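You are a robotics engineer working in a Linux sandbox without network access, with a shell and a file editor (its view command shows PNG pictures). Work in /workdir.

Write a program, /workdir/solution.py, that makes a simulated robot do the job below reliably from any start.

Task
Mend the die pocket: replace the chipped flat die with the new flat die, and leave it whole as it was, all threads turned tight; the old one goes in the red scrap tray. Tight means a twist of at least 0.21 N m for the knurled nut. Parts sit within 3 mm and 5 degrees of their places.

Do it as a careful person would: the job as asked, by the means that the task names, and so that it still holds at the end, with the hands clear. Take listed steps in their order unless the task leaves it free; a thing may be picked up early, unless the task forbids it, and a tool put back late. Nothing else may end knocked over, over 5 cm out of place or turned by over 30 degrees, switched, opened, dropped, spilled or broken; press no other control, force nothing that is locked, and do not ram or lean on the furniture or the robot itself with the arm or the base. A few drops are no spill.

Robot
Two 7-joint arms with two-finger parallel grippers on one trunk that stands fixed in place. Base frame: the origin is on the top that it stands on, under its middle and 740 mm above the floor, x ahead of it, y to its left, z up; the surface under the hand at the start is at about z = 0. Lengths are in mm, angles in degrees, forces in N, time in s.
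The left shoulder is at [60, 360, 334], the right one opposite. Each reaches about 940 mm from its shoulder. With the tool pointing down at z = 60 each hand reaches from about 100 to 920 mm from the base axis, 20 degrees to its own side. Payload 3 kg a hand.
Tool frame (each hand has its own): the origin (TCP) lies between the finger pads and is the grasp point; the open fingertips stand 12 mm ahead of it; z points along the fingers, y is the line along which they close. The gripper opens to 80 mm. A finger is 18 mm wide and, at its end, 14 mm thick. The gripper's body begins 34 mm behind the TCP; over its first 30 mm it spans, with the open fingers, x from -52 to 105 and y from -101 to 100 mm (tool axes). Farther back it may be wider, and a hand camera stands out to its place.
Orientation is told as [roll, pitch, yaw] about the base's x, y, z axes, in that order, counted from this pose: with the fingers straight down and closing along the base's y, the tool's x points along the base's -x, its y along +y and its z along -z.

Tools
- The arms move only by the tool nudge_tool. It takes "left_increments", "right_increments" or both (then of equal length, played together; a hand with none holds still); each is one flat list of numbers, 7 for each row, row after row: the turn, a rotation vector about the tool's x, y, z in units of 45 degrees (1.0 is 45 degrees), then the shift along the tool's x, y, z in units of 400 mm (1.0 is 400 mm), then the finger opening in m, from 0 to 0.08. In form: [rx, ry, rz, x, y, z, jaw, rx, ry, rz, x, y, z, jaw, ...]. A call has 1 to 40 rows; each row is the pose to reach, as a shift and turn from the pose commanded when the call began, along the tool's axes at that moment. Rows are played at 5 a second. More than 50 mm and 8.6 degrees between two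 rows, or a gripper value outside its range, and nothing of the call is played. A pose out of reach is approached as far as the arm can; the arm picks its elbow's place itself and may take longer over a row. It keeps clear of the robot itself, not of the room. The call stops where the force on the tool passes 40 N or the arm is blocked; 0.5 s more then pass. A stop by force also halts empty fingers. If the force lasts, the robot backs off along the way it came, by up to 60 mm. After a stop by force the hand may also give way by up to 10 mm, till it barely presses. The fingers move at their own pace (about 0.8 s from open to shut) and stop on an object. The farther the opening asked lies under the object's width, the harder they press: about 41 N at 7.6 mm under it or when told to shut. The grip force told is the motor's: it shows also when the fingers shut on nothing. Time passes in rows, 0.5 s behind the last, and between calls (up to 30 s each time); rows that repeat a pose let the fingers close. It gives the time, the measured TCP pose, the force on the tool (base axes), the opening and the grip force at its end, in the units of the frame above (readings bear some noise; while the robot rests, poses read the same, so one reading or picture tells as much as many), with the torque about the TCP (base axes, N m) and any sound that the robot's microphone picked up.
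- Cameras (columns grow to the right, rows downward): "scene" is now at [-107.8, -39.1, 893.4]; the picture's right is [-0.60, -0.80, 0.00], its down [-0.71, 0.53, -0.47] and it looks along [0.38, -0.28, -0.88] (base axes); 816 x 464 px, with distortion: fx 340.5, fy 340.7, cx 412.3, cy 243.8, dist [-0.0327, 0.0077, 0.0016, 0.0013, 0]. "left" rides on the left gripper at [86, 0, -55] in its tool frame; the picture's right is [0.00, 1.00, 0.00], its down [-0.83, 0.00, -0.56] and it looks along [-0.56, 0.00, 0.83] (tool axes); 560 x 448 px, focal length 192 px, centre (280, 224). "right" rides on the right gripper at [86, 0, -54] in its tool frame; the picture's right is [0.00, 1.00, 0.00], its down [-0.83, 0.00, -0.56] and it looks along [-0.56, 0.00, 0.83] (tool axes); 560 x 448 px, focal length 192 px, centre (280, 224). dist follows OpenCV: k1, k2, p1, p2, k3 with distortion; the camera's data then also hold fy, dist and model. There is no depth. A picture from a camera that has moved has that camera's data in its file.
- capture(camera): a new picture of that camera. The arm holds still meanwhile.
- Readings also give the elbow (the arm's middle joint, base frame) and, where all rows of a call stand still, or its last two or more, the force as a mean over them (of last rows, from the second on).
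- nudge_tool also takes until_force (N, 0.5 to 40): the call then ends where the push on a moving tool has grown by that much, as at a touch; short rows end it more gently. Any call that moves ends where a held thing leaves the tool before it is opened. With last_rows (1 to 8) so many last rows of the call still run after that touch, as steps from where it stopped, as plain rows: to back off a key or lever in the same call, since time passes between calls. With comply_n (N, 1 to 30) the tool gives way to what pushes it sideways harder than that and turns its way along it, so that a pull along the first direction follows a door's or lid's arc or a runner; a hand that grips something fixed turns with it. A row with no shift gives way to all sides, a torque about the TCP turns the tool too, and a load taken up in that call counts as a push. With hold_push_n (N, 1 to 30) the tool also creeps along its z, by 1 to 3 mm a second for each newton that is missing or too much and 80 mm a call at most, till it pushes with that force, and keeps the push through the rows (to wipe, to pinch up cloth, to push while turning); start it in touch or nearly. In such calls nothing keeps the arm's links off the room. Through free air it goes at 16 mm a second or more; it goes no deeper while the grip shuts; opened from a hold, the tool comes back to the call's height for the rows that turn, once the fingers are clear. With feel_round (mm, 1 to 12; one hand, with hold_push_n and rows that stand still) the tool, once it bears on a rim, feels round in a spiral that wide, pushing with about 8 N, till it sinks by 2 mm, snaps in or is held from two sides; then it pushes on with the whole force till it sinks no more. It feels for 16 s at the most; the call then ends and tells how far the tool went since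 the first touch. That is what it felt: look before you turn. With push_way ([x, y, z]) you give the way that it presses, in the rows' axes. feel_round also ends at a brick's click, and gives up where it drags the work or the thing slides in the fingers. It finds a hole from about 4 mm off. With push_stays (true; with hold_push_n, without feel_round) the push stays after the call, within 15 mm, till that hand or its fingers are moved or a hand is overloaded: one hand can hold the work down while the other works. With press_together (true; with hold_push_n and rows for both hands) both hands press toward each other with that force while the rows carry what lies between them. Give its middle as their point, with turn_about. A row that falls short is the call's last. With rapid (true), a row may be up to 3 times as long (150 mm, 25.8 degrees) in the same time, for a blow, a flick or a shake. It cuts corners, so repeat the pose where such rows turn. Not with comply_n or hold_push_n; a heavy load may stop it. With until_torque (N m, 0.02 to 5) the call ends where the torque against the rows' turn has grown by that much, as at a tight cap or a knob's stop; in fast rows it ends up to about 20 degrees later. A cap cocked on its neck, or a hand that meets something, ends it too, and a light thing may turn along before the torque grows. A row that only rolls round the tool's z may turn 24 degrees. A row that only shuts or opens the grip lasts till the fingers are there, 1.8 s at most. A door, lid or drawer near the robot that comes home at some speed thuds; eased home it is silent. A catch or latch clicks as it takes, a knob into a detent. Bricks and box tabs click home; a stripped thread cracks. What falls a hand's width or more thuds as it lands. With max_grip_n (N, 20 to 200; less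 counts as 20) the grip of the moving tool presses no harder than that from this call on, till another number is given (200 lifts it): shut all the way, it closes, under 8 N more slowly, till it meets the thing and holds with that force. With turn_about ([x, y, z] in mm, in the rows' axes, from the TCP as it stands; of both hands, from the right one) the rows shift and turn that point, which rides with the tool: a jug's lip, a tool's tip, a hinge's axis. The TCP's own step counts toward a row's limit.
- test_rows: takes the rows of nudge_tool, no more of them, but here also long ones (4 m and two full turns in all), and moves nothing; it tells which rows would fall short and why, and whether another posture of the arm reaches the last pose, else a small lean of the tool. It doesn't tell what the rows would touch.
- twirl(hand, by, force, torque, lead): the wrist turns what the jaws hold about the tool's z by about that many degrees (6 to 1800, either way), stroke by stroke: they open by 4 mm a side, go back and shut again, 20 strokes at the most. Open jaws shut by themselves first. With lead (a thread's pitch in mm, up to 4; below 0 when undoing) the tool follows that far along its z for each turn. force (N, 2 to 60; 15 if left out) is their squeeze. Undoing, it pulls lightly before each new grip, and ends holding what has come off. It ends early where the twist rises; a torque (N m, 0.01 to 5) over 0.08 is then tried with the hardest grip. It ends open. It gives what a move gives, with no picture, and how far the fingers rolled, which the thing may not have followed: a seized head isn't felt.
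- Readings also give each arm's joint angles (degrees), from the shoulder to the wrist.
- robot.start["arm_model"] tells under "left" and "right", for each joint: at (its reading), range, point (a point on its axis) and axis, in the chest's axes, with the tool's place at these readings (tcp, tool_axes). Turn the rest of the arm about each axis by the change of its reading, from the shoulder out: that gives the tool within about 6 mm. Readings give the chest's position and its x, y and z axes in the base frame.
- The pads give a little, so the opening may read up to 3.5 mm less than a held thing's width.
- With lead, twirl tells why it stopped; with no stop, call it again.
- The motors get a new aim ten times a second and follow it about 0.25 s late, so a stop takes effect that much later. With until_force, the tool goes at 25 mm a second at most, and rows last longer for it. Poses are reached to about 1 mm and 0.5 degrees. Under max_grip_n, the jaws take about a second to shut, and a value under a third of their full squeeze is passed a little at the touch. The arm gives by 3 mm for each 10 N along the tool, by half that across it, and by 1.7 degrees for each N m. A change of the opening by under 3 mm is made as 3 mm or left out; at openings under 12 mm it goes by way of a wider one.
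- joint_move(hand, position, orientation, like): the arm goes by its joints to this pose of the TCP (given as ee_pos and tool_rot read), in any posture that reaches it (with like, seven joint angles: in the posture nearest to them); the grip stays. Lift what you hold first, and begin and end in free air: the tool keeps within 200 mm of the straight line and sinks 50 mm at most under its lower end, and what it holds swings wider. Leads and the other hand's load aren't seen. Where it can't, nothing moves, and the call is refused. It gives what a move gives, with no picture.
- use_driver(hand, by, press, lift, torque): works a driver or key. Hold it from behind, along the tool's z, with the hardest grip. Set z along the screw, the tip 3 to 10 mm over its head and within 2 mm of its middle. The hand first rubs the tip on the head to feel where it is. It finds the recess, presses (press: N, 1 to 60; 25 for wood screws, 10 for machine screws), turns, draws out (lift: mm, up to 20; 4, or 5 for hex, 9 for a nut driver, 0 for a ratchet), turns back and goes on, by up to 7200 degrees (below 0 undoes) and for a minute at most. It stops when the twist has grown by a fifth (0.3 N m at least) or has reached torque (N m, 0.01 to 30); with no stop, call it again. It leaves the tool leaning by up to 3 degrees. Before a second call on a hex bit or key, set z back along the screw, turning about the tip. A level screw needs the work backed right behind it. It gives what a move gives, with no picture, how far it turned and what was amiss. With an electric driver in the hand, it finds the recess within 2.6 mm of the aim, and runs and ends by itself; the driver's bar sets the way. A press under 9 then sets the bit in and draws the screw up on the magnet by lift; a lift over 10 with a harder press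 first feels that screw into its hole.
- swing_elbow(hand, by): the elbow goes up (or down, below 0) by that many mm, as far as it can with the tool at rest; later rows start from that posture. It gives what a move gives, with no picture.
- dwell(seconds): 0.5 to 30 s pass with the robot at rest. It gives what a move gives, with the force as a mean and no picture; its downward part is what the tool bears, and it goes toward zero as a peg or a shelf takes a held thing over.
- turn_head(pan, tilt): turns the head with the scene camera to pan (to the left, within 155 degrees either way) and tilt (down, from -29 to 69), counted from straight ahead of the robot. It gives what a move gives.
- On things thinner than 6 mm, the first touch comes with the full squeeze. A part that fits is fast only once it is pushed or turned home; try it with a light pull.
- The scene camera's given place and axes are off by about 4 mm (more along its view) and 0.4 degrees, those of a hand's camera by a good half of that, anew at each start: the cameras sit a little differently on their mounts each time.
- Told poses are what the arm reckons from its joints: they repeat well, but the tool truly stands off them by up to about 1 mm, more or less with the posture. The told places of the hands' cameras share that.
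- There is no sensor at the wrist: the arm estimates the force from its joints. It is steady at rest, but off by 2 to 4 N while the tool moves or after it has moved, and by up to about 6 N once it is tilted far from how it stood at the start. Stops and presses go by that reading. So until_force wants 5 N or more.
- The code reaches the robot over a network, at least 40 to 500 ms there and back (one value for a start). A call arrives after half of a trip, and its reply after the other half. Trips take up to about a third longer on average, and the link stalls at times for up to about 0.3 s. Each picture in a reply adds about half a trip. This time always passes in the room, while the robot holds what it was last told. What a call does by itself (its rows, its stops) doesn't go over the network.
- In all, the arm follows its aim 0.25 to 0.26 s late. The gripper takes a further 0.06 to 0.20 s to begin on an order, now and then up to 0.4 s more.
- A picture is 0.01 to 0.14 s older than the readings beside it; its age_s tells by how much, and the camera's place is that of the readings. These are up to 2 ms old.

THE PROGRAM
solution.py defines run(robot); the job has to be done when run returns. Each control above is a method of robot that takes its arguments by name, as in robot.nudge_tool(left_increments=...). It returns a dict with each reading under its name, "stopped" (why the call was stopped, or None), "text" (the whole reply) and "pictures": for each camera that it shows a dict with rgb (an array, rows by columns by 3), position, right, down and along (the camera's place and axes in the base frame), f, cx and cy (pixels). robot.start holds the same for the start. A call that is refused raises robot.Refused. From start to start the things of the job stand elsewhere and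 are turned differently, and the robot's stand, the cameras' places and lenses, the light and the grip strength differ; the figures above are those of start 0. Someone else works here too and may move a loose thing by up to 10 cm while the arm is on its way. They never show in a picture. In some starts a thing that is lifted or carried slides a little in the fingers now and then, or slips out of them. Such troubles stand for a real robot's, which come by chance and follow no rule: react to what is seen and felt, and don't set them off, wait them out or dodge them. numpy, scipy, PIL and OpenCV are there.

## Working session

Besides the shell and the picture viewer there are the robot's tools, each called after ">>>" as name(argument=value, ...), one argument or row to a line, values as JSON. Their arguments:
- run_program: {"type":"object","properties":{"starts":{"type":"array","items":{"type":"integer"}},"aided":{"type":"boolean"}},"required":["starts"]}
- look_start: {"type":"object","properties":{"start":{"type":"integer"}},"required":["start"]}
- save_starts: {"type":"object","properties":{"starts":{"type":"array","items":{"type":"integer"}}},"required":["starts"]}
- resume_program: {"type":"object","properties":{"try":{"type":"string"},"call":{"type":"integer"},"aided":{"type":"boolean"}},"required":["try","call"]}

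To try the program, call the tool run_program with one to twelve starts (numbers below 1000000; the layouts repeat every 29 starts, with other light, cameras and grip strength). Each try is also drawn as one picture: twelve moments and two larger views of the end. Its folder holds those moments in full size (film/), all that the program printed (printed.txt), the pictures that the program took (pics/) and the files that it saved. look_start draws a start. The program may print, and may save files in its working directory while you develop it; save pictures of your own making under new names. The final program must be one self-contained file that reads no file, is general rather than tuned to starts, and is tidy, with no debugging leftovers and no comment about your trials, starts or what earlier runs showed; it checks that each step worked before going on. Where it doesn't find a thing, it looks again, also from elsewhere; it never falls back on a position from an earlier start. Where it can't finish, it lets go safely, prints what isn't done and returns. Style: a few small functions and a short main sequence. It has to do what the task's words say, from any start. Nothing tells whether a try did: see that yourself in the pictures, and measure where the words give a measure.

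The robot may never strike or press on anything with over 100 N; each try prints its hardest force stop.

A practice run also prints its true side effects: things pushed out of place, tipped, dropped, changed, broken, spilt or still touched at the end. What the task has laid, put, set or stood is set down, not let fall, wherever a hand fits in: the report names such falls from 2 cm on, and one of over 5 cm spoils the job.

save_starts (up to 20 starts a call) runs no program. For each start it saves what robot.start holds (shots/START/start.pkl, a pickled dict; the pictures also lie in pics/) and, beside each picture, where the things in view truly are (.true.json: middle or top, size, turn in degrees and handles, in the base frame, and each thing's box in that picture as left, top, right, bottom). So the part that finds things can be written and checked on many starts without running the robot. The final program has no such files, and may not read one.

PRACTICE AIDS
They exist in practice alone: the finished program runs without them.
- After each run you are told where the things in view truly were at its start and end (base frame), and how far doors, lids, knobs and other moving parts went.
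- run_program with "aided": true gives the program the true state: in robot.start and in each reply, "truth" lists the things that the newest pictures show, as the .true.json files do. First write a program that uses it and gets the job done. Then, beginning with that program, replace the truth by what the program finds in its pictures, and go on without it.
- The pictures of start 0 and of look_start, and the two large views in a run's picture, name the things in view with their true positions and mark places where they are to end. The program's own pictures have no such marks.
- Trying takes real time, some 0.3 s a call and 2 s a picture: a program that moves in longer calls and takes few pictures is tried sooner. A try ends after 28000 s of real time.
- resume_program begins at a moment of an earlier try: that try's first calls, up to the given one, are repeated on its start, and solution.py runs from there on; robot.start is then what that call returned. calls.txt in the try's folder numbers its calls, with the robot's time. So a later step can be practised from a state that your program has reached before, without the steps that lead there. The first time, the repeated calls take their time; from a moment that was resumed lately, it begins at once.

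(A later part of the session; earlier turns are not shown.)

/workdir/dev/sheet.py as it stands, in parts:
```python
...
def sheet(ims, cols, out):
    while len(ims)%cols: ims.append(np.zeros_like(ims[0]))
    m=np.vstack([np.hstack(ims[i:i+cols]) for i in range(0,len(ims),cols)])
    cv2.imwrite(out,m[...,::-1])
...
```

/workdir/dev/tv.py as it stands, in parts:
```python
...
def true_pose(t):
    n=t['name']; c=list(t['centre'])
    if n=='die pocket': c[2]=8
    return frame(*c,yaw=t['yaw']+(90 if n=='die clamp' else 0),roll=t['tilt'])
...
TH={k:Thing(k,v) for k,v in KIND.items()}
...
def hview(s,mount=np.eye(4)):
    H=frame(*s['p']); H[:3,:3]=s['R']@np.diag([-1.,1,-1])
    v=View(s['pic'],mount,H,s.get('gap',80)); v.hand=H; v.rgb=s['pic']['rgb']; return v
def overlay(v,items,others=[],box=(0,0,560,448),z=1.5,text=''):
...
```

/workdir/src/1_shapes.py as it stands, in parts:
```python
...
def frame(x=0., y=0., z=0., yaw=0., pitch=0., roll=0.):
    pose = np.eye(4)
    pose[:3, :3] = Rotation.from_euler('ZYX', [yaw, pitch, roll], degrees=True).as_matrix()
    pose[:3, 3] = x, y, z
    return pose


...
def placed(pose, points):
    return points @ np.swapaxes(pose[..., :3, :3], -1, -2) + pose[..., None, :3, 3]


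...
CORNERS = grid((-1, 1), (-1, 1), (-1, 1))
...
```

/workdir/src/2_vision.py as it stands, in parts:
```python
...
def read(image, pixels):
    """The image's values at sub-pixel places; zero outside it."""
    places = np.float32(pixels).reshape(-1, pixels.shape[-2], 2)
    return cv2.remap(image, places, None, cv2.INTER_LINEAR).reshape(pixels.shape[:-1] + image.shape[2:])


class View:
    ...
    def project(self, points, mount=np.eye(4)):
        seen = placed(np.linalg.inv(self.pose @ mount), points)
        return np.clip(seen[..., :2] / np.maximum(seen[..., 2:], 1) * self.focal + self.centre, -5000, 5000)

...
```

```bash
cd /workdir && cat src/2_vision.py
```

```text
# ---------------------------------------------------------------- seeing

def classify(rgb):
    """Each pixel's colour class, white-balanced on the wooden table."""
    image = cv2.GaussianBlur(np.float32(rgb), (0, 0), .7) + 4
    tint, wood_tint = np.log(image[..., ::2] / image[..., 1:2]), np.array([.21, -.33])
    off = np.linalg.norm(tint - wood_tint, axis=2)
    wood = np.median(image[off <= max(.17, off.min())], axis=0)
    red, blue = np.moveaxis(tint - np.log(wood[::2] / wood[1]) + wood_tint, 2, 0)
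    tests = [blue - red > .22, (red > .45) & (blue > -.4), blue < -.62, red - blue > .3, image[..., 1] > .62 * wood[1]]
    return np.uint8(np.select(tests, [BLUE, RED, YELLOW, WOOD, GREY], DARK))


def read(image, pixels):
    """The image's values at sub-pixel places; zero outside it."""
    places = np.float32(pixels).reshape(-1, pixels.shape[-2], 2)
    return cv2.remap(image, places, None, cv2.INTER_LINEAR).reshape(pixels.shape[:-1] + image.shape[2:])


class View:
    """A picture and the place it was taken from."""

    def __init__(self, picture, mount=np.eye(4), hand=None, jaw=None):
        rgb, self.focal, self.centre = picture['rgb'], picture['f'], np.array([picture['cx'], picture['cy']]) - .5
        if 'dist' in picture:
            lens = np.array([[self.focal, 0, self.centre[0]], [0, self.focal, self.centre[1]], [0, 0, 1]])
            rgb = cv2.undistort(rgb, lens, np.array(picture['dist'], float))
        u, _, v = np.linalg.svd(np.c_[picture['right'], picture['down'], picture['along']])
        self.pose = frame(*picture['position'])
        self.pose[:3, :3] = u @ v
        self.pose = self.pose @ mount
        self.tones = cv2.GaussianBlur(16 * np.sqrt(np.float32(rgb) + 10), (0, 0), .7)
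        self.colours = classify(rgb)
        self.open = np.ones(rgb.shape[:2], np.uint8)
        if hand is not None:        # the gripper's body and fingers hide a part of the picture
            self.open[-58:] = 0
            for finger in fingers(jaw):
                self.open[self.shadow(placed(hand, finger), 4)] = 0

    def project(self, points, mount=np.eye(4)):
        seen = placed(np.linalg.inv(self.pose @ mount), points)
        return np.clip(seen[..., :2] / np.maximum(seen[..., 2:], 1) * self.focal + self.centre, -5000, 5000)

    def unproject(self, pixels, heights):
        rays = np.c_[(pixels - self.centre) / self.focal, np.ones(len(pixels))] @ self.pose[:3, :3].T
        return self.pose[:3, 3] + rays * ((heights - self.pose[2, 3]) / np.minimum(rays[:, 2], -.01))[:, None]

    def shadow(self, points, margin=0):
        """The pixels that the hull of these points covers."""
        mask, hull = np.zeros_like(self.open), cv2.convexHull(np.int32(self.project(points).round()))
        cv2.fillConvexPoly(mask, hull, 1)
        if margin:
            cv2.polylines(mask, [hull], True, 1, 2 * margin)
        return mask > 0

    def expected(self, solids):
        """For each pixel, the colours that these boxes may give it."""
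        colours = np.zeros_like(self.open)
        for pose, half, colour in solids:
            colours[self.shadow(placed(pose, CORNERS * half), 2)] |= colour
        return colours

    def face(self, pose, thing, shape):
        """The middle of the thing's top face at two pixels to the mm, or None if it is turned away."""
        eye = relative(pose, self.pose)[:3, 3]
        if eye[2] - thing.half[2] < .25 * np.linalg.norm(eye):
            return None
        y, x = (np.indices(shape) - (np.array(shape)[:, None, None] - 1) / 2) / 2
        return read(self.tones, self.project(placed(pose, np.dstack([x, y, 0 * x + thing.half[2]]))))[..., 1].copy()


def blocked(points, eye, solids):
    """For each box and point, whether the box stands between the point and the eye."""
    back = np.linalg.inv([pose for pose, _, _ in solids])
    half = np.array([half for _, half, _ in solids])[:, None] - .2
    start = placed(back, points)
    ray = placed(back, eye[None]) - start + 1e-9
    a, b = (-half - start) / ray, (half - start) / ray
    return np.minimum(a, b).max(axis=2).clip(0) < np.maximum(a, b).min(axis=2).clip(None, 1)


def match_edges(view, thing, pose, others, mount, reach):
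    """The thing's visible edge points, each with its normal in the picture and the nearest real edge."""
    points, eye = placed(pose, thing.edges[:, 0]), (view.pose @ mount)[:3, 3]
    faces = thing.edges[:, 1:] @ pose[:3, :3].T
    facing = np.einsum('nfk,nk->nf', faces, eye - points) > 0
    hidden = blocked(points, eye, boxes(pose, thing.solids) + others)
    hidden[thing.owners, np.arange(len(points))] = False
    pixels = view.project(points, mount)
    seen = facing.any(1) & (thing.creases | ~facing.all(1)) & ~hidden.any(0) & (read(view.open, pixels) > 0)
    along = view.project(points + .1 * np.cross(faces[:, 0], faces[:, 1]), mount) - pixels
    normals = along[:, ::-1] * (1, -1) / (np.linalg.norm(along, axis=1, keepdims=True) + 1e-9)
    steps = np.arange(-reach - .75, reach + .8, .25)
    profile = read(view.tones, pixels[:, None] + steps[:, None] * normals[:, None])
    slope, steps = np.linalg.norm(profile[:, 4:] - profile[:, :-4], axis=2), steps[3:-3]
    peaks = (slope[:, 1:-1] >= slope[:, :-2]) & (slope[:, 1:-1] > slope[:, 2:])
    strength = slope[:, 1:-1] * peaks * np.exp(-.5 * (steps / reach) ** 2)
    found = pixels + steps[strength.argmax(1), None] * normals
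    weight = np.clip(strength.max(1) / 25, 0, 1) * (strength.max(1) > 6)
    return thing.edges[seen, 0], normals[seen], found[seen], weight[seen]


Fit = namedtuple('Fit', 'quality pose mount')


def refine(thing, views, others, guess, give, axes=np.eye(3), mount_give=(0,) * 6):
    """Fit the thing's edges to the pictures. give says how far the guess may be off along and about axes."""
    give, state = np.r_[give, mount_give], np.zeros(12)

    def unpack(state):
        return nudged(guess, (state * give)[:6], axes), nudged(np.eye(4), (state * give)[6:])

    def misses(state):
        pose, mount = unpack(state)
        return np.concatenate([((view.project(placed(pose, points), mount) - found) * normals).sum(1)
                               for view, (points, normals, found, _) in zip(views, matches)])

    for reach in (7, 5, 4, 3, 2, 1.5):
        matches = [match_edges(view, thing, unpack(state)[0], others, unpack(state)[1], reach) for view in views]
        strength = np.concatenate([match[3] for match in matches])
        if len(strength) < 15:
            return Fit(0, guess, np.eye(4))
        miss = misses(state)
        slopes = np.array([misses(state + .01 * step) - miss for step in np.eye(12)]).T / .01
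        for _ in range(4):
            weight = 80 * len(views) / len(miss) * strength / (1 + (3 * miss / reach) ** 2)
            step = np.linalg.solve(slopes.T * weight @ slopes + np.eye(12), slopes.T * weight @ miss + state)
            state, miss = state - step, miss - slopes @ step
    pose, mount = unpack(state)
    return Fit(np.mean((strength > 0) & (abs(miss) < 1)) * colour_match(thing, views, others, pose), pose, mount)


def colour_match(thing, views, others, pose):
    """The share of the thing's outline that has its colours; a half counts in full, as metal mirrors."""
    right = total = 0
    for view in views:
        area = view.shadow(placed(pose, CORNERS * thing.half * .85)) & (view.open > 0)
        own = view.colours & thing.colours > 0
        right += np.sum(area & own)
        total += np.sum(area & (own | (view.colours & view.expected(others) & (METAL | YELLOW) == 0)))
    return min(1, 2 * right / max(total, 1))


FACE_POINTS = np.array([[np.roll([1, (2 * n + 1) / 34 - 1, (2 * (21 * n % 34) + 1) / 34 - 1], k)
                         for n in range(34)] for k in range(3)])


def covered(view, image, poses, half):
    """For each pose, the image summed over the area that a box takes up, in square mm."""
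    eye = placed(np.linalg.inv(poses), view.pose[None, :3, 3])[:, 0]
    areas = abs(eye) / np.linalg.norm(eye, axis=1, keepdims=True) * 4 * half.prod() / half
    points = (FACE_POINTS * (half * np.sign(eye))[:, None, None]).reshape(len(poses), -1, 3)
    return (read(image, view.project(placed(poses, points))).reshape(len(poses), 3, -1).mean(2) * areas).sum(1)


def search(thing, views, others, rests, lying):
    """The pose that best covers a patch of the thing's colours which no other thing accounts for.

    rests are the ways up to try. The thing is taken to be lying on the table, or else to lean anyhow.
    """
    random, inner, outer, seeds = np.random.default_rng(0), [], [], []
    for view in views:
        odd = (view.colours & (view.expected(others) | WOOD) == 0) & (view.open > 0)
        own = odd & (view.colours & thing.colours > 0)
        bare = ~own & (view.colours & (WOOD | BLUE | RED) > 0) & (view.open > 0)
        inner.append(np.float32(own) + odd - .7 * bare)
        outer.append(np.float32(odd))
        span = int(3 * thing.half[0] * view.focal / view.pose[2, 3])
        chance = (own * (1 - cv2.blur(outer[-1], (span, span)).astype(float)) ** 4).ravel() + 1e-9
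        picks = random.choice(len(chance), 4000 // len(views), p=chance / chance.sum())
        poses = nudged(np.array(rests)[random.integers(len(rests), size=len(picks))],
                       np.outer(random.uniform(0, 360, len(picks)), (0, 0, 0, 0, 0, 1)))
        heights = thing.depth(poses) + (0 if lying else random.uniform(0, 70, len(picks)))
        poses[:, :3, 3] = view.unproject(np.c_[picks % own.shape[1], picks // own.shape[1]], heights)
        seeds.append(poses)
    poses, give = np.vstack(seeds), np.array((1, 1, 0, 0, 0, 2) if lying else (1, 1, 1, 2, 2, 2))
    for spread in (7, 6, 5, 4, 3, 2, 1.5, 1, .7, .5):
        scores = sum(covered(view, a, poses, thing.half) - covered(view, b, poses, thing.half + 7)
                     for view, a, b in zip(views, inner, outer)) / len(views) / (2 * thing.half.prod() / thing.half).sum()
        scores -= (poses[:, 2, 3] < thing.depth(poses) - 2) + (abs(poses[:, :2, 3] - (300, 0)) > (420, 650)).any(1)
        best = poses[np.argsort(-scores)[:40]]
        poses = np.vstack([best, nudged(np.repeat(best, 25, 0), random.normal(size=(1000, 6)) * give * spread)])
    return scores.max(), best[0]


def likeness(thing, views, pose, unseen):
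    """How well the top face matches the thing's mark; unseen if no picture shows that face."""
    faces = [view.face(pose, thing, np.add(thing.mark.shape, 6)) for view in views]
    return max((cv2.matchTemplate(face, thing.mark, cv2.TM_CCOEFF_NORMED).max() for face in faces if face is not None),
               default=unseen)
```

```bash
cd /workdir && cat dev/tv.py dev/t_scene.py dev/sheet.py dev/lib.py
```

```text
import sys,glob,pickle,json,time,os
sys.path.insert(0,'/workdir/dev')
from sheet import sheet
exec(open('/workdir/src/1_shapes.py').read()+open('/workdir/src/2_vision.py').read())
np.set_printoptions(suppress=True,precision=2,linewidth=200)
def true_pose(t):
    n=t['name']; c=list(t['centre'])
    if n=='die pocket': c[2]=8
    return frame(*c,yaw=t['yaw']+(90 if n=='die clamp' else 0),roll=t['tilt'])
KIND={'die pocket':POCKET,'flat die':NEW_DIE,'chipped flat die':OLD_DIE,'die clamp':CLAMP,'knurled nut':NUT,'scrap tray':TRAY}
TH={k:Thing(k,v) for k,v in KIND.items()}
def yaw_of(T): return np.degrees(np.arctan2(T[1,0],T[0,0]))
def hview(s,mount=np.eye(4)):
    H=frame(*s['p']); H[:3,:3]=s['R']@np.diag([-1.,1,-1])
    v=View(s['pic'],mount,H,s.get('gap',80)); v.hand=H; v.rgb=s['pic']['rgb']; return v
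def overlay(v,items,others=[],box=(0,0,560,448),z=1.5,text=''):
    x0,y0,x1,y1=box; rgb=v.rgb.copy()
    rgb[cv2.morphologyEx(v.open,cv2.MORPH_GRADIENT,np.ones((2,2),np.uint8))>0]=(0,255,255)
    im=cv2.resize(rgb[y0:y1,x0:x1],None,fx=z,fy=z,interpolation=cv2.INTER_CUBIC)
    for th,T in items:
        P,n,f,w=match_edges(v,th,T,others,np.eye(4),1.5)
        for u,g in zip(v.project(placed(T,P)),w):
            cv2.circle(im,tuple(np.int32(((u+.5-[x0,y0])*z-.5)*16)),16,(0,255,0) if g else (255,0,255),-1,cv2.LINE_AA,4)
    cv2.putText(im,text,(5,18),0,.55,(255,255,0),2)
    return im
exec(open('/workdir/dev/tv.py').read())
data=[(f.split('/')[1],)+tuple(pickle.load(open(f,'rb')).values()) for f in sorted(glob.glob('runs/015_*/scene.pkl'))]
data+=[(str(i),pickle.load(open(f'shots/{i}/start.pkl','rb'))['pictures']['scene'],json.load(open(f'shots/{i}/pics/000_scene.true.json'))['things']) for i in range(0,29,2)]
for name,pic,truth in data:
    v=View(pic); others=[]; out=[]; t0=time.time()
    for n in ('die pocket','scrap tray','flat die'):
        s,T=search(TH[n],[v],others,[frame()],True)
        others+=boxes(T,[Solid((0,0,25),(160,100,70),255)]) if n=='die pocket' else boxes(T,KIND[n])
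        tr=[t for t in truth if t['name']==n]
        out.append('%s %5.2f '%(n[-6:],s)+('d %s yaw %5.1f'%((T[:2,3]-tr[0]['centre'][:2]).round(0),(yaw_of(T)-tr[0]['yaw']+90)%180-90) if tr else str(T[:2,3].round())).ljust(26))
    print(name.ljust(12),*out,'%.1fs'%(time.time()-t0))
import pickle,sys,numpy as np,cv2
def sheet(ims, cols, out):
    while len(ims)%cols: ims.append(np.zeros_like(ims[0]))
    m=np.vstack([np.hstack(ims[i:i+cols]) for i in range(0,len(ims),cols)])
    cv2.imwrite(out,m[...,::-1])
if __name__=='__main__':
    S=pickle.load(open(sys.argv[1]+'/shots.pkl','rb'))
    if len(sys.argv)==2:
        for i,s in enumerate(S): print(i,s.get('tag'),end='; ')
        sys.exit()
    idx=[int(i) for i in sys.argv[2].split(',')]
    x0,y0,x1,y1=[int(i) for i in sys.argv[3].split(',')]
    z=float(sys.argv[4]); ims=[]
    for i in idx:
        im=cv2.resize(S[i]['pic']['rgb'][y0:y1,x0:x1],None,fx=z,fy=z,interpolation=cv2.INTER_CUBIC)
        cv2.putText(im,f"{i} {S[i].get('tag')}",(5,20),0,.6,(255,255,0),2); ims.append(im)
    sheet(ims,int(sys.argv[5]),sys.argv[6] if len(sys.argv)>6 else 'dev/m0.png')
import numpy as np, pickle, os, sys, time
from scipy.spatial.transform import Rotation as Rot
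R0 = np.diag([-1., 1., -1.])
def down(yaw): return Rot.from_euler('z', yaw, degrees=True).as_matrix() @ R0
def brief(r, hand):
    keep = [l for l in r['text'].split('\n') if not l.startswith(('chest', 'head', 'left_' if hand == 'right' else 'right_', hand+'_elbow'))]
    return ' | '.join(l.replace(hand+'_', '') for l in keep)
class Arm:
    shots = []
    def __init__(s, robot, hand):
        s.robot, s.hand = robot, hand
        s.take(robot.start)
        s.jaw = min(80., robot.start[hand+"_finger_gap"])
        if robot.start[hand+'_grasp_force'] > 5: s.jaw = 0
    def take(s, r):
        s.r = r
        s.p = np.array(r[s.hand+'_ee_pos'], float)
        s.R = Rot.from_euler('xyz', r[s.hand+'_tool_rot'], degrees=True).as_matrix() @ R0
        return r
    def go(s, p=None, R=None, jaw=None, step=40., turn=8., hold=0, quiet=False, **kw):
        R = s.R if R is None else R
        p = s.p if p is None else p
        if jaw is not None: s.jaw = jaw
        d = s.R.T @ (np.array(p, float) - s.p)
        w = Rot.from_matrix(s.R.T @ R).as_rotvec(degrees=True)
        n = int(max(1, np.ceil(np.linalg.norm(d)/step), np.ceil(np.linalg.norm(w)/turn)))
        rows = [[*(w*t/45), *(d*t/400), s.jaw/1000] for t in list(np.arange(1, n+1)/n) + [1]*hold]
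        r = s.take(s.robot.nudge_tool(**{s.hand+'_increments': [float(v) for r in rows for v in r]}, **kw))
        if not quiet: print('GO', np.round(p, 1), kw, '->', brief(r, s.hand))
        return r
    def call(s, name, **kw):
        r = s.take(getattr(s.robot, name)(hand=s.hand, **kw))
        print(name.upper(), kw, '->', brief(r, s.hand))
        return r
    def snap(s, tag='', show=()):
        r = s.robot.capture(camera=s.hand)
        Arm.shots.append(dict(pic=r['pictures'][s.hand], p=s.p, R=s.R, truth=r.get('truth'), tag=tag, gap=s.r[s.hand+'_finger_gap'], hand=s.hand))
        pickle.dump(Arm.shots, open('shots.pkl', 'wb'))
        for t in r.get('truth', []):
            if any(k in t['name'] for k in show): print('   ', tag, t['name'], t.get('centre'), t['yaw'], t.get('tilt'))
        return r
def things(r, name): return [t for t in r['truth'] if t['name'] == name]
def rows(A, rs, **kw):
    t = time.time()
    r = A.take(A.robot.nudge_tool(**{A.hand+'_increments': [float(v) for q in rs for v in q]}, **kw))
    A.jaw = rs[-1][6]*1000
    print('ROWS', len(rs), kw, 'wall %.1f' % (time.time()-t), '->', brief(r, A.hand))
    return r
def strokes(A, span, n, rise, grip=20, wide=36, last_open=False):
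    """from the shut start yaw: turn by span, open, back, shut; n times"""
    k = int(np.ceil(abs(span)/24)); rs = []; z = 0
    for i in range(n):
        rs += [[0, 0, span*(j+1)/k/45, 0, 0, z/400, grip/1000] for j in range(k)]
        z -= rise
        rs += [[0, 0, span/45, 0, 0, z/400, grip/1000], [0, 0, span/45, 0, 0, z/400, wide/1000]]
        rs += [[0, 0, span*(k-j-1)/k/45, 0, 0, z/400, wide/1000] for j in range(k)]
        rs += [[0, 0, 0, 0, 0, z/400, wide/1000], [0, 0, 0, 0, 0, z/400, grip/1000]]
    return rows(A, rs)
```

```bash
cd /workdir && cat dev/stats.py dev/short.sh; ls runs; python -c "
import json
t=json.load(open('shots/0/pics/000_scene.true.json'))
for x in t['things']: print(x)
print([k for k in t])
"
```

```text
import pickle,numpy as np,cv2,sys,glob
sys.path.insert(0,'dev')
from vis0 import *
def feats(rgb):
    img = cv2.GaussianBlur(rgb.astype(np.float32), (0, 0), .7) + 4
    tint = np.log(img[..., [0, 2]] / img[..., 1:2])
    wood = np.median(img[np.linalg.norm(tint - [.21, -.33], axis=2) < .17], axis=0)
    red, blue = np.moveaxis(tint - np.log(wood[[0, 2]] / wood[1]) + [.21, -.33], 2, 0)
    return np.dstack([red,blue,blue-red,img[..., 1] / wood[1]]).astype(np.float32)
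acc={}
def add(k,v,F,T,P):
    uv=v.px(moved(T,P)); ok=(sample(v.free,uv[None])[0]>0)
    if np.linalg.norm(v.T[:3,3]-T[:3,3])>380: return
    acc.setdefault(k,[]).append(sample(F,uv[None])[0][ok])
g=lambda xs,ys,z: np.array([(x,y,z) for x in xs for y in ys],float)
for f in glob.glob('runs/0*/shots.pkl'):
    for s in pickle.load(open(f,'rb')):
        if not s.get('truth') or s['p'][2]<100 or s.get('gap',80)<50: continue
        v=View(s['pic'],s.get('gap',80)); F=feats(s['pic']['rgb'])
        for t in s['truth']:
            if 'centre' not in t or t['tilt']: continue
            T=frame(t['centre'],t['yaw']); n=t['name']
            if n=='die pocket':
                e=moved(np.linalg.inv(T),v.T[:3,3])
                if e[1]<0: add('base',v,F,T,g(range(-60,61,10),(-40,-33),-21))
                add('base',v,F,T,g([np.sign(e[0])*68],range(-38,39,8),-21))
                add('stop',v,F,T,g([np.sign(e[0])*53],range(-18,-2,4),-6))
            if n=='flat die': add('new',v,F,T,g(range(-40,41,8),(-5,5),17))
            if n=='chipped flat die' and t['centre'][2]>30: add('old',v,F,T,g((-16,16,14),(-5,0,5),17))
            if n=='knurled nut':
                a=np.arange(12)*np.pi/6; add('nut',v,F,T,np.c_[9.5*np.cos(a),9.5*np.sin(a),8+0*a])
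            if n=='die clamp': add('clamp',v,F,T,g((-8,8),(-20,20),6))
            if n=='scrap tray': add('tray',v,F,T,g(range(-60,61,20),(-30,0,30),12))
        add('wood',v,F,frame((*s['p'][:2],0)),g(range(-150,151,30),range(-150,151,30),0))
np.set_printoptions(suppress=True,precision=2,linewidth=200)
for k,a in acc.items():
    a=np.vstack(a); print(k.ljust(6),len(a),*[n+str(np.percentile(a[:,i],[3,15,50,85,97])) for i,n in enumerate(('red','blue','b-r','light'))])
#!/bin/bash
cat $1/printed.txt | sed 's/| joint angles: \[[^]]*\]//; s/| [a-z]* joints allow a turn[^]]*\]//; s/| tool_rot/| rot/; s/wrist_force/F/; s/finger_gap/gap/; s/grasp_force/grip/; s/clock: /t/; s/ee_pos: //; s/mean force/Fm/; s/; the commanded pose now lies.*//' | cut -c1-${2:-280}
003_start2
004_start2
005_start2
006_start2
007_start2
008_start2
009_start2
010_start2
011_start2
012_start2
013_start28
014_start19
014_start2
014_start20
014_start21
014_start24
014_start26
014_start6
014_start9
015_start0
015_start11
015_start14
015_start17
015_start19
015_start22
015_start24
015_start28
015_start4
015_start5
015_start7
015_start9
{'name': 'die pocket', 'centre': [224.0, -115.0, 37.0], 'size': [150.0, 92.0, 74.0], 'yaw': -142.0, 'tilt': 0, 'foot_top_z': [0.0, 74.0], 'box': [331, 274, 394, 319]}
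{'name': 'flat die', 'centre': [226.0, -327.0, 17.0], 'size': [90.0, 20.0, 34.0], 'yaw': -12.0, 'tilt': 0, 'foot_top_z': [0.0, 34.0], 'box': [413, 237, 434, 269]}
{'name': 'die clamp', 'centre': [260.0, -108.0, 56.0], 'size': [26.0, 50.0, 12.0], 'yaw': -142.0, 'tilt': 0, 'foot_top_z': [50.0, 62.0], 'box': [342, 271, 358, 292]}
{'name': 'die clamp', 'centre': [208.0, -149.0, 56.0], 'size': [26.0, 50.0, 12.0], 'yaw': -142.0, 'tilt': 0, 'foot_top_z': [50.0, 62.0], 'box': [366, 277, 381, 298]}
{'name': 'knurled nut', 'centre': [259.0, -107.0, 70.0], 'size': [28.0, 28.0, 16.0], 'yaw': -142.0, 'tilt': 0, 'foot_top_z': [62.0, 78.0], 'box': [343, 273, 355, 285]}
{'name': 'knurled nut', 'centre': [208.0, -148.0, 70.0], 'size': [28.0, 28.0, 16.0], 'yaw': -142.0, 'tilt': 0, 'foot_top_z': [62.0, 78.0], 'box': [368, 279, 379, 291]}
{'name': 'chipped flat die', 'centre': [220.0, -110.0, 33.0], 'size': [90.0, 20.0, 34.0], 'yaw': -142.0, 'tilt': 0, 'foot_top_z': [16.0, 50.0], 'box': [342, 288, 378, 305]}
{'name': 'red scrap tray', 'top': [400.0, 80.0, 4.0], 'size': [148.0, 88.0], 'yaw': -90.0}
{'name': 'leaflet', 'centre': [642.0, -68.0, 133.0], 'size': [420.0, 193.0, 265.0], 'yaw': -95.0, 'tilt': 0, 'foot_top_z': [0.0, 265.0], 'box': [156, 103, 351, 260]}
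{'name': 'job card', 'centre': [660.0, 270.0, 0.0], 'size': [105.0, 148.0, 1.0], 'yaw': -103.0, 'tilt': 0, 'foot_top_z': [0.0, 1.0], 'box': [154, 233, 195, 287]}
{'name': 'scrap tray', 'centre': [400.0, 80.0, 15.0], 'size': [160.0, 100.0, 30.0], 'yaw': -90.0, 'tilt': 0, 'foot_top_z': [0.0, 30.0], 'box': [232, 256, 303, 320]}
['time_s', 'things']
```

View /workdir/start0/pics/000_scene.png

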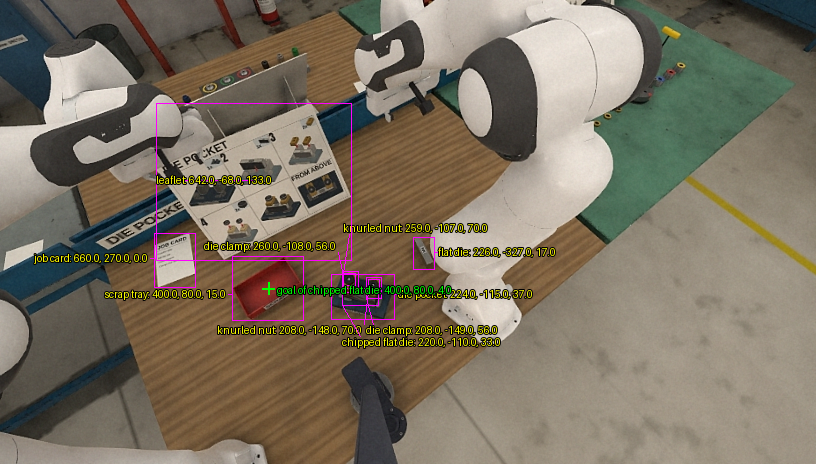

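```bash
cd /workdir && cat > dev/a.py <<'E'
exec(open('/workdir/dev/tv.py').read())
ims=[]
for k in (5,19,22,28):
    pic,truth=pickle.load(open(f'runs/015_start{k}/scene.pkl','rb')).values()
    ims.append(pic['rgb'])
sheet(ims,2,'dev/m0.png')
ims=[]
for f,idx in (('runs/008_start2',(0,5,14,18,24,31)),):
    S=pickle.load(open(f+'/shots.pkl','rb'))
    for i in idx:
        s=S[i]; v=hview(s); 
        ims.append(overlay(v,[(TH[t['name']],true_pose(t)) for t in s['truth'] if t['name'] in TH and 'centre' in t],z=1,text=str(s['p'].round())))
sheet(ims,3,'dev/m1.png')
E
python dev/a.py
```

```text
(no output)
```

View /workdir/dev/m0.png

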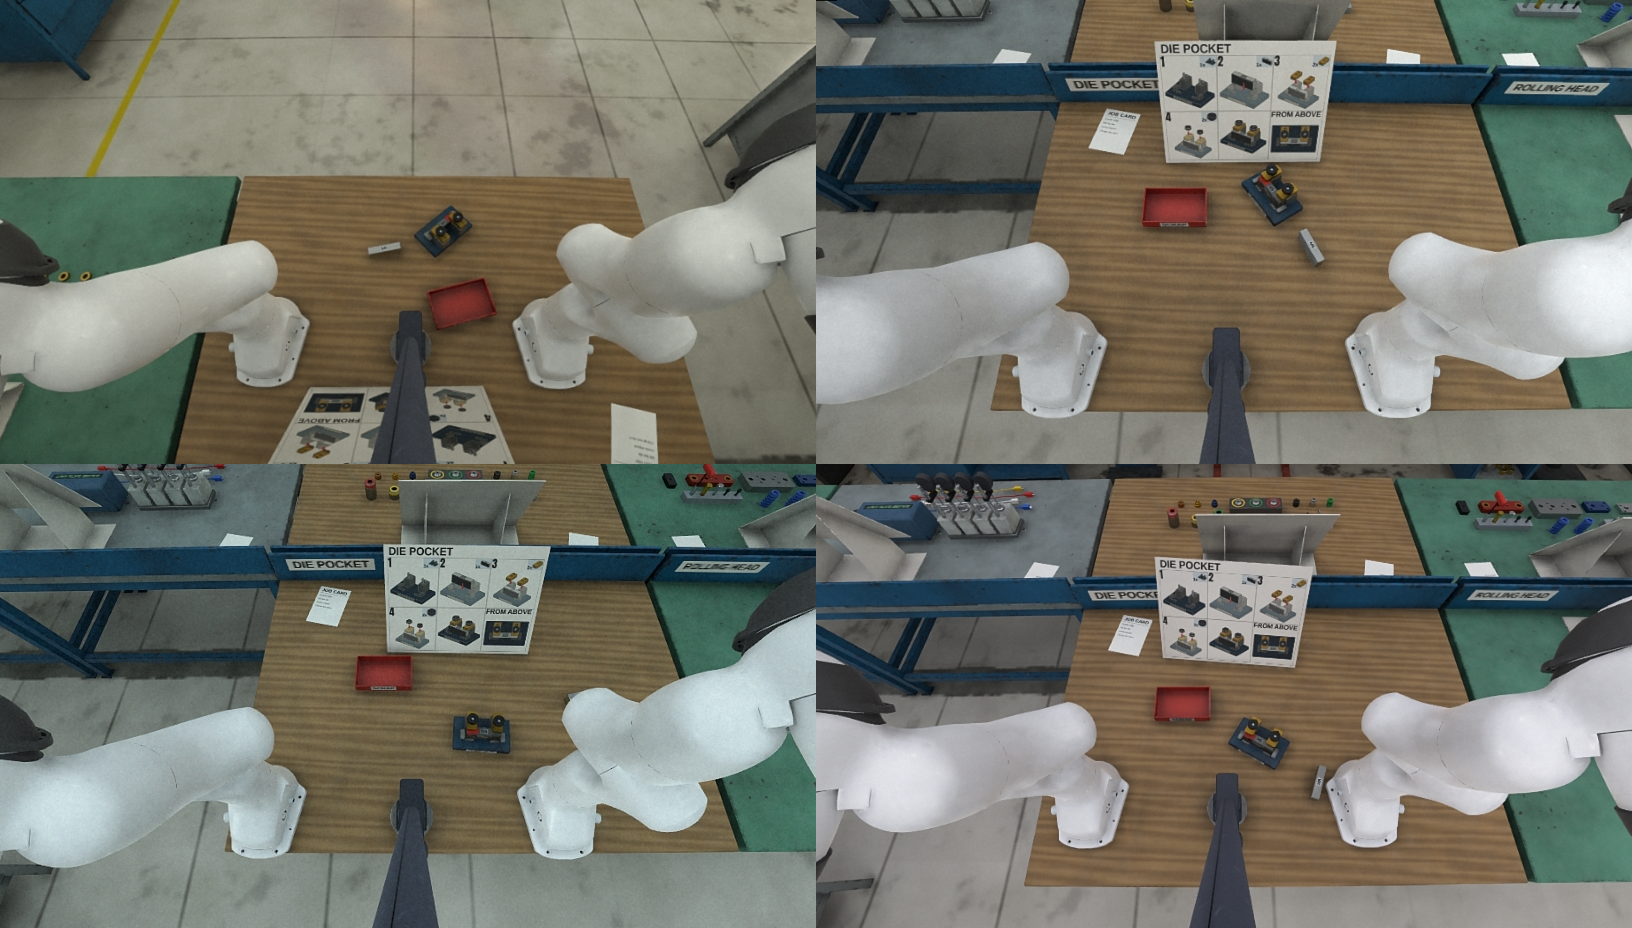

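View /workdir/dev/m1.png

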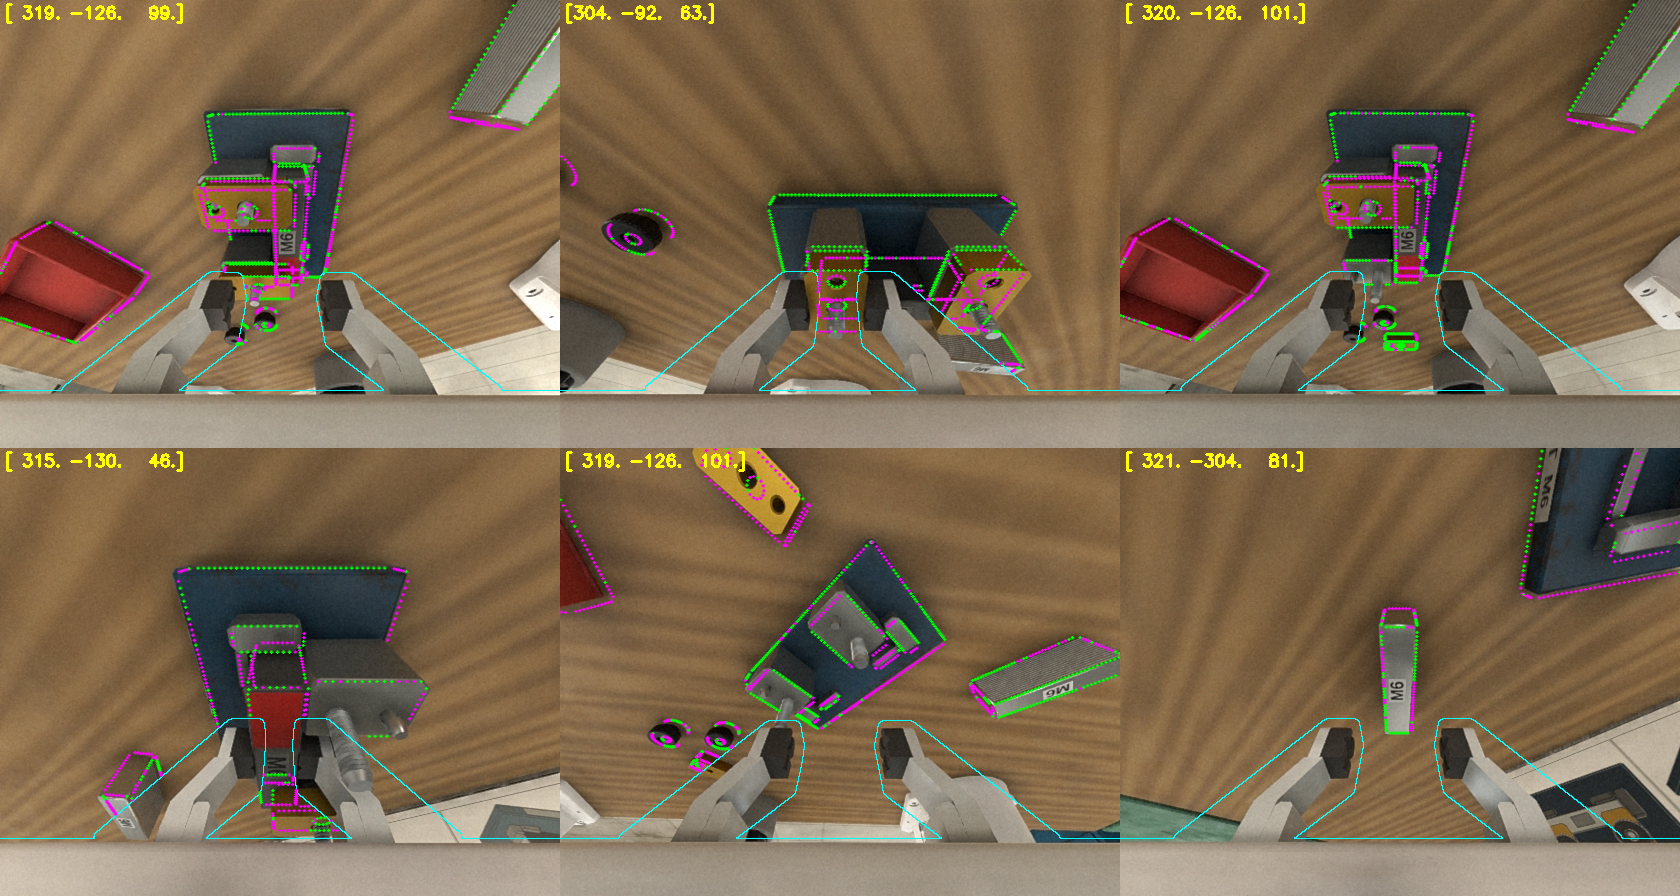

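```bash
cd /workdir && for r in runs/00[3-9]* runs/01[0-3]*; do echo == $r; dev/short.sh $r 420 | grep -i -E "TWIRL" | head -8; done
```

```text
== runs/003_start2
== runs/004_start2
== runs/005_start2
TWIRL {'by': -360, 'force': 30, 'lead': -1.25} -> t38.9 | [303.1, -92.7, 77.4] | rot: [0.0, -0.2, 49.9] | F: [0.8, -0.1, 1.3] | Fm: [0.73, -0.08, 1.29] | moment: [0.06, 0.03, -0.06] | gap: 42.4 | grip: 0.1  | fingers rolled: -360.0 | strokes: 3
TWIRL {'by': -360, 'force': 30, 'lead': -1.25} -> t72.8 | [302.9, -92.9, 78.6] | rot: [0.1, 0.1, 50.1] | F: [1.1, 0.6, 1.3] | Fm: [1.13, 0.63, 1.29] | moment: [0.02, 0.12, 0.0] | gap: 42.4 | grip: 0.0  | fingers rolled: -360.0 | strokes: 3
TWIRL {'by': -360, 'force': 30, 'lead': -1.25} -> t107.0 | [302.8, -92.5, 80.3] | rot: [-0.1, -0.1, 50.5] | F: [1.9, -1.5, 1.8] | Fm: [1.88, -1.51, 1.79] | moment: [0.17, 0.19, 0.02] | gap: 42.4 | grip: 0.0  | fingers rolled: -360.0 | strokes: 3
== runs/006_start2
TWIRL {'by': -360, 'force': 30, 'lead': -1.25} -> t141.1 | [303.3, -92.2, 81.9] | rot: [0.2, 0.0, 50.7] | F: [1.8, -0.1, 3.0] | Fm: [1.78, -0.09, 3.03] | moment: [0.02, 0.2, 0.04] | gap: 42.4 | grip: 0.1  | fingers rolled: -360.0 | strokes: 3
TWIRL {'by': -360, 'force': 30, 'lead': -1.25} -> t175.2 | [303.4, -92.3, 82.6] | rot: [-0.2, 0.1, 50.7] | F: [1.2, -0.4, 1.6] | Fm: [1.23, -0.41, 1.59] | moment: [0.12, 0.07, 0.05] | gap: 42.4 | grip: 0.1  | fingers rolled: -360.0 | strokes: 3
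TWIRL {'by': -360, 'force': 30, 'lead': -1.25} -> t209.4 | [303.0, -92.6, 83.6] | rot: [0.1, 0.1, 50.6] | F: [2.1, -0.4, 2.3] | Fm: [2.13, -0.44, 2.29] | moment: [0.03, 0.23, 0.1] | gap: 42.4 | grip: 0.2  | fingers rolled: -360.0 | strokes: 3
TWIRL {'by': -360, 'force': 30, 'lead': -1.25} -> t227.9 | [303.3, -91.1, 88.6] | rot: [0.1, 0.2, 70.8] | F: [0.2, 0.4, 0.4] | moment: [0.01, 0.02, -0.03] | gap: 27.4 | grip: 27.6  | fingers rolled: -200.0 | strokes: 2 | stopped: it has come off its thread and is still held
== runs/007_start2
== runs/008_start2
== runs/009_start2
== runs/010_start2
== runs/011_start2
== runs/012_start2
TWIRL {'by': 60, 'force': 30, 'torque': 0.1, 'lead': 1.25} -> t440.4 | [303.0, -93.0, 76.4] | rot: [0.2, 0.0, -99.8] | F: [1.7, -0.8, 2.5] | Fm: [1.73, -0.83, 2.5] | moment: [0.13, 0.16, 0.16] | gap: 41.8 | grip: 0.0  | fingers rolled: 0.0 | strokes: 2 | stopped: the twist at the wrist rose to the torque asked for
TWIRL {'by': 60, 'force': 30, 'torque': 0.15, 'lead': 1.25} -> t452.8 | [303.1, -93.0, 76.2] | rot: [0.1, -0.1, -100.3] | F: [0.5, -0.4, 1.6] | Fm: [0.42, -0.43, 1.67] | moment: [0.02, -0.02, 0.09] | gap: 41.8 | grip: 0.1  | fingers rolled: 1.0 | strokes: 2 | stopped: the twist at the wrist rose to the torque asked for
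TWIRL {'by': 60, 'force': 30, 'torque': 0.2, 'lead': 1.25} -> t465.1 | [303.0, -93.0, 76.1] | rot: [0.0, 0.0, -101.8] | F: [1.7, 0.0, 1.6] | Fm: [1.68, 0.07, 1.61] | moment: [0.02, 0.04, 0.0] | gap: 41.8 | grip: 0.0  | fingers rolled: 1.0 | strokes: 2 | stopped: the twist at the wrist rose to the torque asked for
TWIRL {'by': 60, 'force': 30, 'torque': 0.25, 'lead': 1.25} -> t477.5 | [303.1, -92.7, 76.0] | rot: [0.0, 0.1, -107.3] | F: [0.3, -0.8, 2.8] | Fm: [0.55, -0.71, 2.78] | moment: [0.08, 0.05, -0.04] | gap: 41.8 | grip: 0.1  | fingers rolled: 1.0 | strokes: 2 | stopped: the twist at the wrist rose to the torque asked for
TWIRL {'by': 60, 'force': 30, 'torque': 0.3, 'lead': 1.25} -> t489.7 | [302.7, -92.8, 75.9] | rot: [-0.1, 0.0, -110.1] | F: [1.0, 0.9, 1.9] | Fm: [0.99, 0.87, 1.83] | moment: [0.02, 0.02, 0.01] | gap: 41.8 | grip: 0.0  | fingers rolled: 2.0 | strokes: 2 | stopped: the twist at the wrist rose to the torque asked for
TWIRL {'by': 60, 'force': 30, 'torque': 0.4, 'lead': 1.25} -> t502.3 | [302.7, -92.6, 75.6] | rot: [0.0, 0.0, -112.9] | F: [2.6, -2.0, 3.1] | Fm: [2.56, -2.0, 3.09] | moment: [0.23, 0.24, 0.0] | gap: 41.8 | grip: 0.0  | fingers rolled: 1.0 | strokes: 2 | stopped: the twist at the wrist rose to the torque asked for
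TWIRL {'by': 60, 'force': 30, 'torque': 0.6, 'lead': 1.25} -> t510.3 | [303.0, -92.3, 75.8] | rot: [-0.1, -0.1, -173.1] | F: [0.4, -1.2, 2.3] | Fm: [0.02, -1.02, 2.13] | moment: [0.2, -0.03, -0.03] | gap: 41.8 | grip: 0.1  | fingers rolled: 60.0 | strokes: 1
== runs/013_start28
```

```bash
cd /workdir && dev/short.sh runs/010_start2 250 | tail -32; head -c 1500 runs/013_start28/printed.txt
```

```text
GO [303.3 -92.8 100. ] {} -> t355.6 | [303.3, -93.8, 100.2] | rot: [0.0, -0.1, -100.3] | F: [0.8, 1.2, 1.1] | moment: [-0.09, 0.07, 0.06] | gap: 27.4 | grip: 35.7  
GO [303.3 -92.8  93. ] {} -> t358.8 | [303.0, -92.1, 92.6] | rot: [0.1, 0.0, -10.2] | F: [0.7, -1.4, 0.9] | moment: [0.2, 0.07, -0.06] | gap: 27.4 | grip: 35.5  
    nut over knurled nut [303.0, -92.0, 87.0] 165.0 1
    nut over knurled nut [201.0, 0.0, 8.0] 7.0 0
GO [303.3 -92.8  78. ] {'until_force': 6} -> t360.9 | [303.2, -92.4, 83.7] | rot: [0.1, 0.1, -9.8] | F: [1.0, -0.5, 2.8] | moment: [0.11, 0.14, 0.12] | gap: 27.2 | grip: 35.5   | stopped in row 7 (left hand): the force on the tool changed by as much 
    nut on die pocket [319.0, -126.0, 37.0] -40.0 0
    nut on knurled nut [304.0, -93.0, 77.0] 166.0 0
    nut on knurled nut [201.0, 0.0, 8.0] 7.0 0
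ROWS 40 {} wall 4.5 -> t371.3 | [303.8, -92.5, 82.5] | rot: [0.2, 0.2, -9.9] | F: [0.4, 1.1, 2.0] | Fm: [0.49, 0.25, 1.97] | moment: [0.04, -0.07, 0.02] | gap: 27.2 | grip: 36.5  
    tw die pocket [319.0, -126.0, 37.0] -40.0 0
    tw knurled nut [304.0, -92.0, 76.0] 165.0 0
    tw knurled nut [201.0, 0.0, 8.0] 7.0 0
ROWS 40 {} wall 4.4 -> t381.8 | [304.1, -92.5, 81.1] | rot: [0.2, 0.0, -9.7] | F: [4.9, -1.2, 1.7] | Fm: [3.5, -0.91, 1.75] | moment: [0.05, 0.01, -0.03] | gap: 27.2 | grip: 35.3  
    tw die pocket [319.0, -126.0, 37.0] -40.0 0
    tw knurled nut [304.0, -92.0, 75.0] 164.0 0
    tw knurled nut [201.0, 0.0, 8.0] 7.0 0
ROWS 40 {} wall 4.4 -> t391.9 | [303.1, -92.1, 79.9] | rot: [-0.1, 0.0, -9.8] | F: [1.3, -1.0, 1.5] | Fm: [1.39, -0.9, 1.58] | moment: [0.1, 0.05, -0.07] | gap: 27.2 | grip: 36.1  
    tw die pocket [318.0, -126.0, 37.0] -40.0 0
    tw knurled nut [303.0, -92.0, 74.0] 162.0 0
    tw knurled nut [201.0, 0.0, 8.0] 7.0 0
ROWS 40 {} wall 4.4 -> t402.5 | [303.3, -92.2, 79.1] | rot: [-0.1, -0.2, -9.7] | F: [1.1, 0.4, 1.4] | Fm: [0.89, -0.36, 1.56] | moment: [0.1, 0.0, 0.01] | gap: 27.0 | grip: 35.9  
    tw die pocket [318.0, -126.0, 37.0] -40.0 0
    tw knurled nut [303.0, -92.0, 72.0] 161.0 0
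    tw knurled nut [201.0, 0.0, 8.0] 7.0 0
ROWS 40 {} wall 5.4 -> t413.2 | [303.4, -92.3, 77.7] | rot: [0.0, 0.2, -9.9] | F: [1.5, -0.1, 2.4] | Fm: [1.58, -0.37, 2.42] | moment: [0.08, 0.12, -0.01] | gap: 27.0 | grip: 36.4  
    tw die pocket [318.0, -126.0, 37.0] -40.0 0
    tw knurled nut [303.0, -92.0, 71.0] 160.0 0
    tw knurled nut [201.0, 0.0, 8.0] 7.0 0
ROWS 40 {} wall 5.4 -> t423.7 | [303.4, -92.2, 76.5] | rot: [0.2, 0.2, -9.4] | F: [1.2, 1.3, 2.6] | Fm: [1.05, -0.25, 2.33] | moment: [0.14, 0.03, 0.07] | gap: 26.8 | grip: 36.2  
    tw die pocket [318.0, -126.0, 37.0] -40.0 0
    tw knurled nut [303.0, -92.0, 70.0] 159.0 0
    tw knurled nut [201.0, 0.0, 8.0] 7.0 0
GO [ 694.3 -360.   380. ] {} -> clock: 1.4 | ee_pos: [693.5, -360.5, 380.6] | tool_rot: [0.0, -0.1, 0.0] | wrist_force: [-0.8, 1.6, -1.6] | moment: [-0.25, -0.21, 0.06] | finger_gap: 80.0 | grasp_force: 0.1 | joint angles: [-0.9, 13.5, 1.0, 93.7, -0.2, 72.8, 0.1] | right joints allow a turn about the tool's z of: [120.0, -210.0]
GO [ 400 -700  400] {} -> clock: 4.5 | ee_pos: [400.1, -699.7, 399.6] | tool_rot: [0.2, 0.0, -45.2] | wrist_force: [-0.7, 0.5, -1.5] | moment: [-0.02, -0.11, -0.01] | finger_gap: 80.0 | grasp_force: 0.0 | joint angles: [-22.7, -15.0, -20.4, 123.9, -5.3, 70.2, 4.6] | right joints allow a turn about the tool's z of: [120.0, -250.0]
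GO [  60 -860  420] {} -> clock: 7.5 | ee_pos: [60.8, -861.3, 422.4] | tool_rot: [-0.1, -0.1, -90.0] | wrist_force: [-0.6, 1.5, 0.1] | moment: [-0.06, -0.06, 0.0] | finger_gap: 80.0 | grasp_force: 0.0 | joint angles: [-43.8, -14.9, -41.6, 117.3, -10.4, 74.2, 8.3] | right joints allow a turn about the tool's z of: [110.0, -250.0]
GO [540.8  97.7 380. ] {} -> clock: 8.6 | ee_pos: [540.7, 97.6, 379.8] | tool_rot: [0.0, -0.1, 0.0] | wrist_force: [-1.2, 0.0, -0.1] | moment: [-0.01, -0.03, -0.17] | finger_gap: 80.0 | grasp_force: 0.1 | joint angles: [23.6, -1.9, 4.9, 113.6, 0.1, 68.2, 28.5] | left joints allow a turn about the tool's z of: [230.0, -90.0]
GO [400 700 400] {} -> clock: 13.2 | ee_pos: [400.7, 699.9, 400.5] | tool_rot: [0.2, 0.0, 45.1] | wrist_force: [-1.1, 0.5, 1.4] | moment: [-0.21, -0.18, -0.07] | finger_gap: 80.0 |
```

```bash
cd /workdir && python dev/sheet.py runs/009_start2; echo; python dev/sheet.py runs/010_start2; echo; python dev/sheet.py runs/008_start2; echo;  python dev/sheet.py runs/007_start2; echo; python dev/sheet.py runs/003_start2; echo; python dev/sheet.py runs/014_start20; echo; python dev/sheet.py runs/014_start6
cat > dev/a.py <<'E'
exec(open('/workdir/dev/tv.py').read())
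def hand_boxes(jaw):
    out=[]
    for side in (-1,1):
        out+=[(frame(0,side*(jaw/2+7),-1),np.array([9,7,11.])),
              (frame(0,side*(jaw/4+27),25,roll=-side*25),np.array([9,9,17.]))]
    return out
ims=[]
for f,idx in (('runs/008_start2',(0,5,18,31)),('runs/003_start2',(0,)),('runs/007_start2',(1,))):
    S=pickle.load(open(f+'/shots.pkl','rb'))
    for i in idx:
        s=S[i]; v=hview(s); z=2; x0,y0=140,250
        im=cv2.resize(v.rgb[y0:410,x0:420],None,fx=z,fy=z,interpolation=cv2.INTER_CUBIC)
        for T,h in hand_boxes(s.get('gap',80)):
            hull=cv2.convexHull(np.int32((v.project(placed(v.hand@T,CORNERS*h))+.5-[x0,y0])*z))
            cv2.polylines(im,[hull],True,(0,255,255),1)
        cv2.putText(im,str(s.get('gap')),(5,18),0,.55,(255,255,0),2)
        ims.append(im)
sheet(ims,3,'dev/m1.png')
E
python dev/a.py
```

```text
0 new shut; 1 new up; 2 new over; 3 new over; 4 new in; 5 new in; 6 clamp; 7 clamp shut; 8 clamp over; 9 clamp in; 10 clamp in; 11 clamp; 12 clamp shut; 13 clamp over; 14 clamp in; 15 clamp in; 16 nut shut; 17 nut over; 18 nut on; 19 tw; 20 tw; 21 tw; 22 tw; 23 tw; 24 tw; 
0 new shut; 1 new up; 2 new over; 3 new over; 4 new in; 5 new in; 6 clamp; 7 clamp shut; 8 clamp over; 9 clamp in; 10 clamp in; 11 clamp; 12 clamp shut; 13 clamp over; 14 clamp in; 15 clamp in; 16 nut shut; 17 nut over; 18 nut on; 19 tw; 20 tw; 21 tw; 22 tw; 23 tw; 24 tw; 
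0 no nuts; 1 no nuts; 2 no nuts; 3 no nuts; 4 clamp at; 5 clamp shut; 6 clamp up; 7 clamp parked; 8 clamp parked; 9 clamp at; 10 clamp shut; 11 clamp up; 12 clamp parked; 13 clamp parked; 14 no clamps; 15 no clamps; 16 no clamps; 17 die at; 18 die shut; 19 die up; 20 die up; 21 die in tray; 22 die in tray; 23 bare; 24 bare; 25 bare; 26 bare; 27 bare; 28 bare; 29 bare; 30 new; 31 new; 32 new; 33 new; 34 new; 
0 tw; 1 tw; 2 tw; 3 tw; 4 tw; 5 tw; 6 tw; 7 nut up; 8 nut low; 9 nut parked; 10 nut parked; 11 tw; 12 tw; 13 tw; 14 tw; 15 tw; 16 tw; 17 tw; 18 nut up; 19 nut low; 20 nut parked; 21 nut parked; 
0 None; 1 None; 2 None; 3 None; 4 None; 5 None; 6 None; 7 None; 8 None; 9 None; 10 None; 
0 far; 1 over; 2 near; 3 up; 4 carried; 5 over; 6 near; 7 up; 8 carried; 9 over; 10 near; 11 up; 12 over; 13 near; 14 up; 15 carried; 16 over; 17 near; 18 up; 19 carried; 20 over; 21 near; 22 up; 23 carried; 24 over; 25 near; 26 up; 27 carried; 28 over; 29 near; 30 up; 31 carried; 
0 far; 1 over; 2 near; 3 up; 4 carried; 5 over; 6 near; 7 up; 8 carried; 9 over; 10 near; 11 up; 12 carried; 13 over; 14 near; 15 up; 16 carried; 17 over; 18 near; 19 up; 20 carried; 21 over; 22 near; 23 up; 24 carried; 25 over; 26 near; 27 up; 28 carried; 29 over; 30 near; 31 up; 32 carried; 
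```

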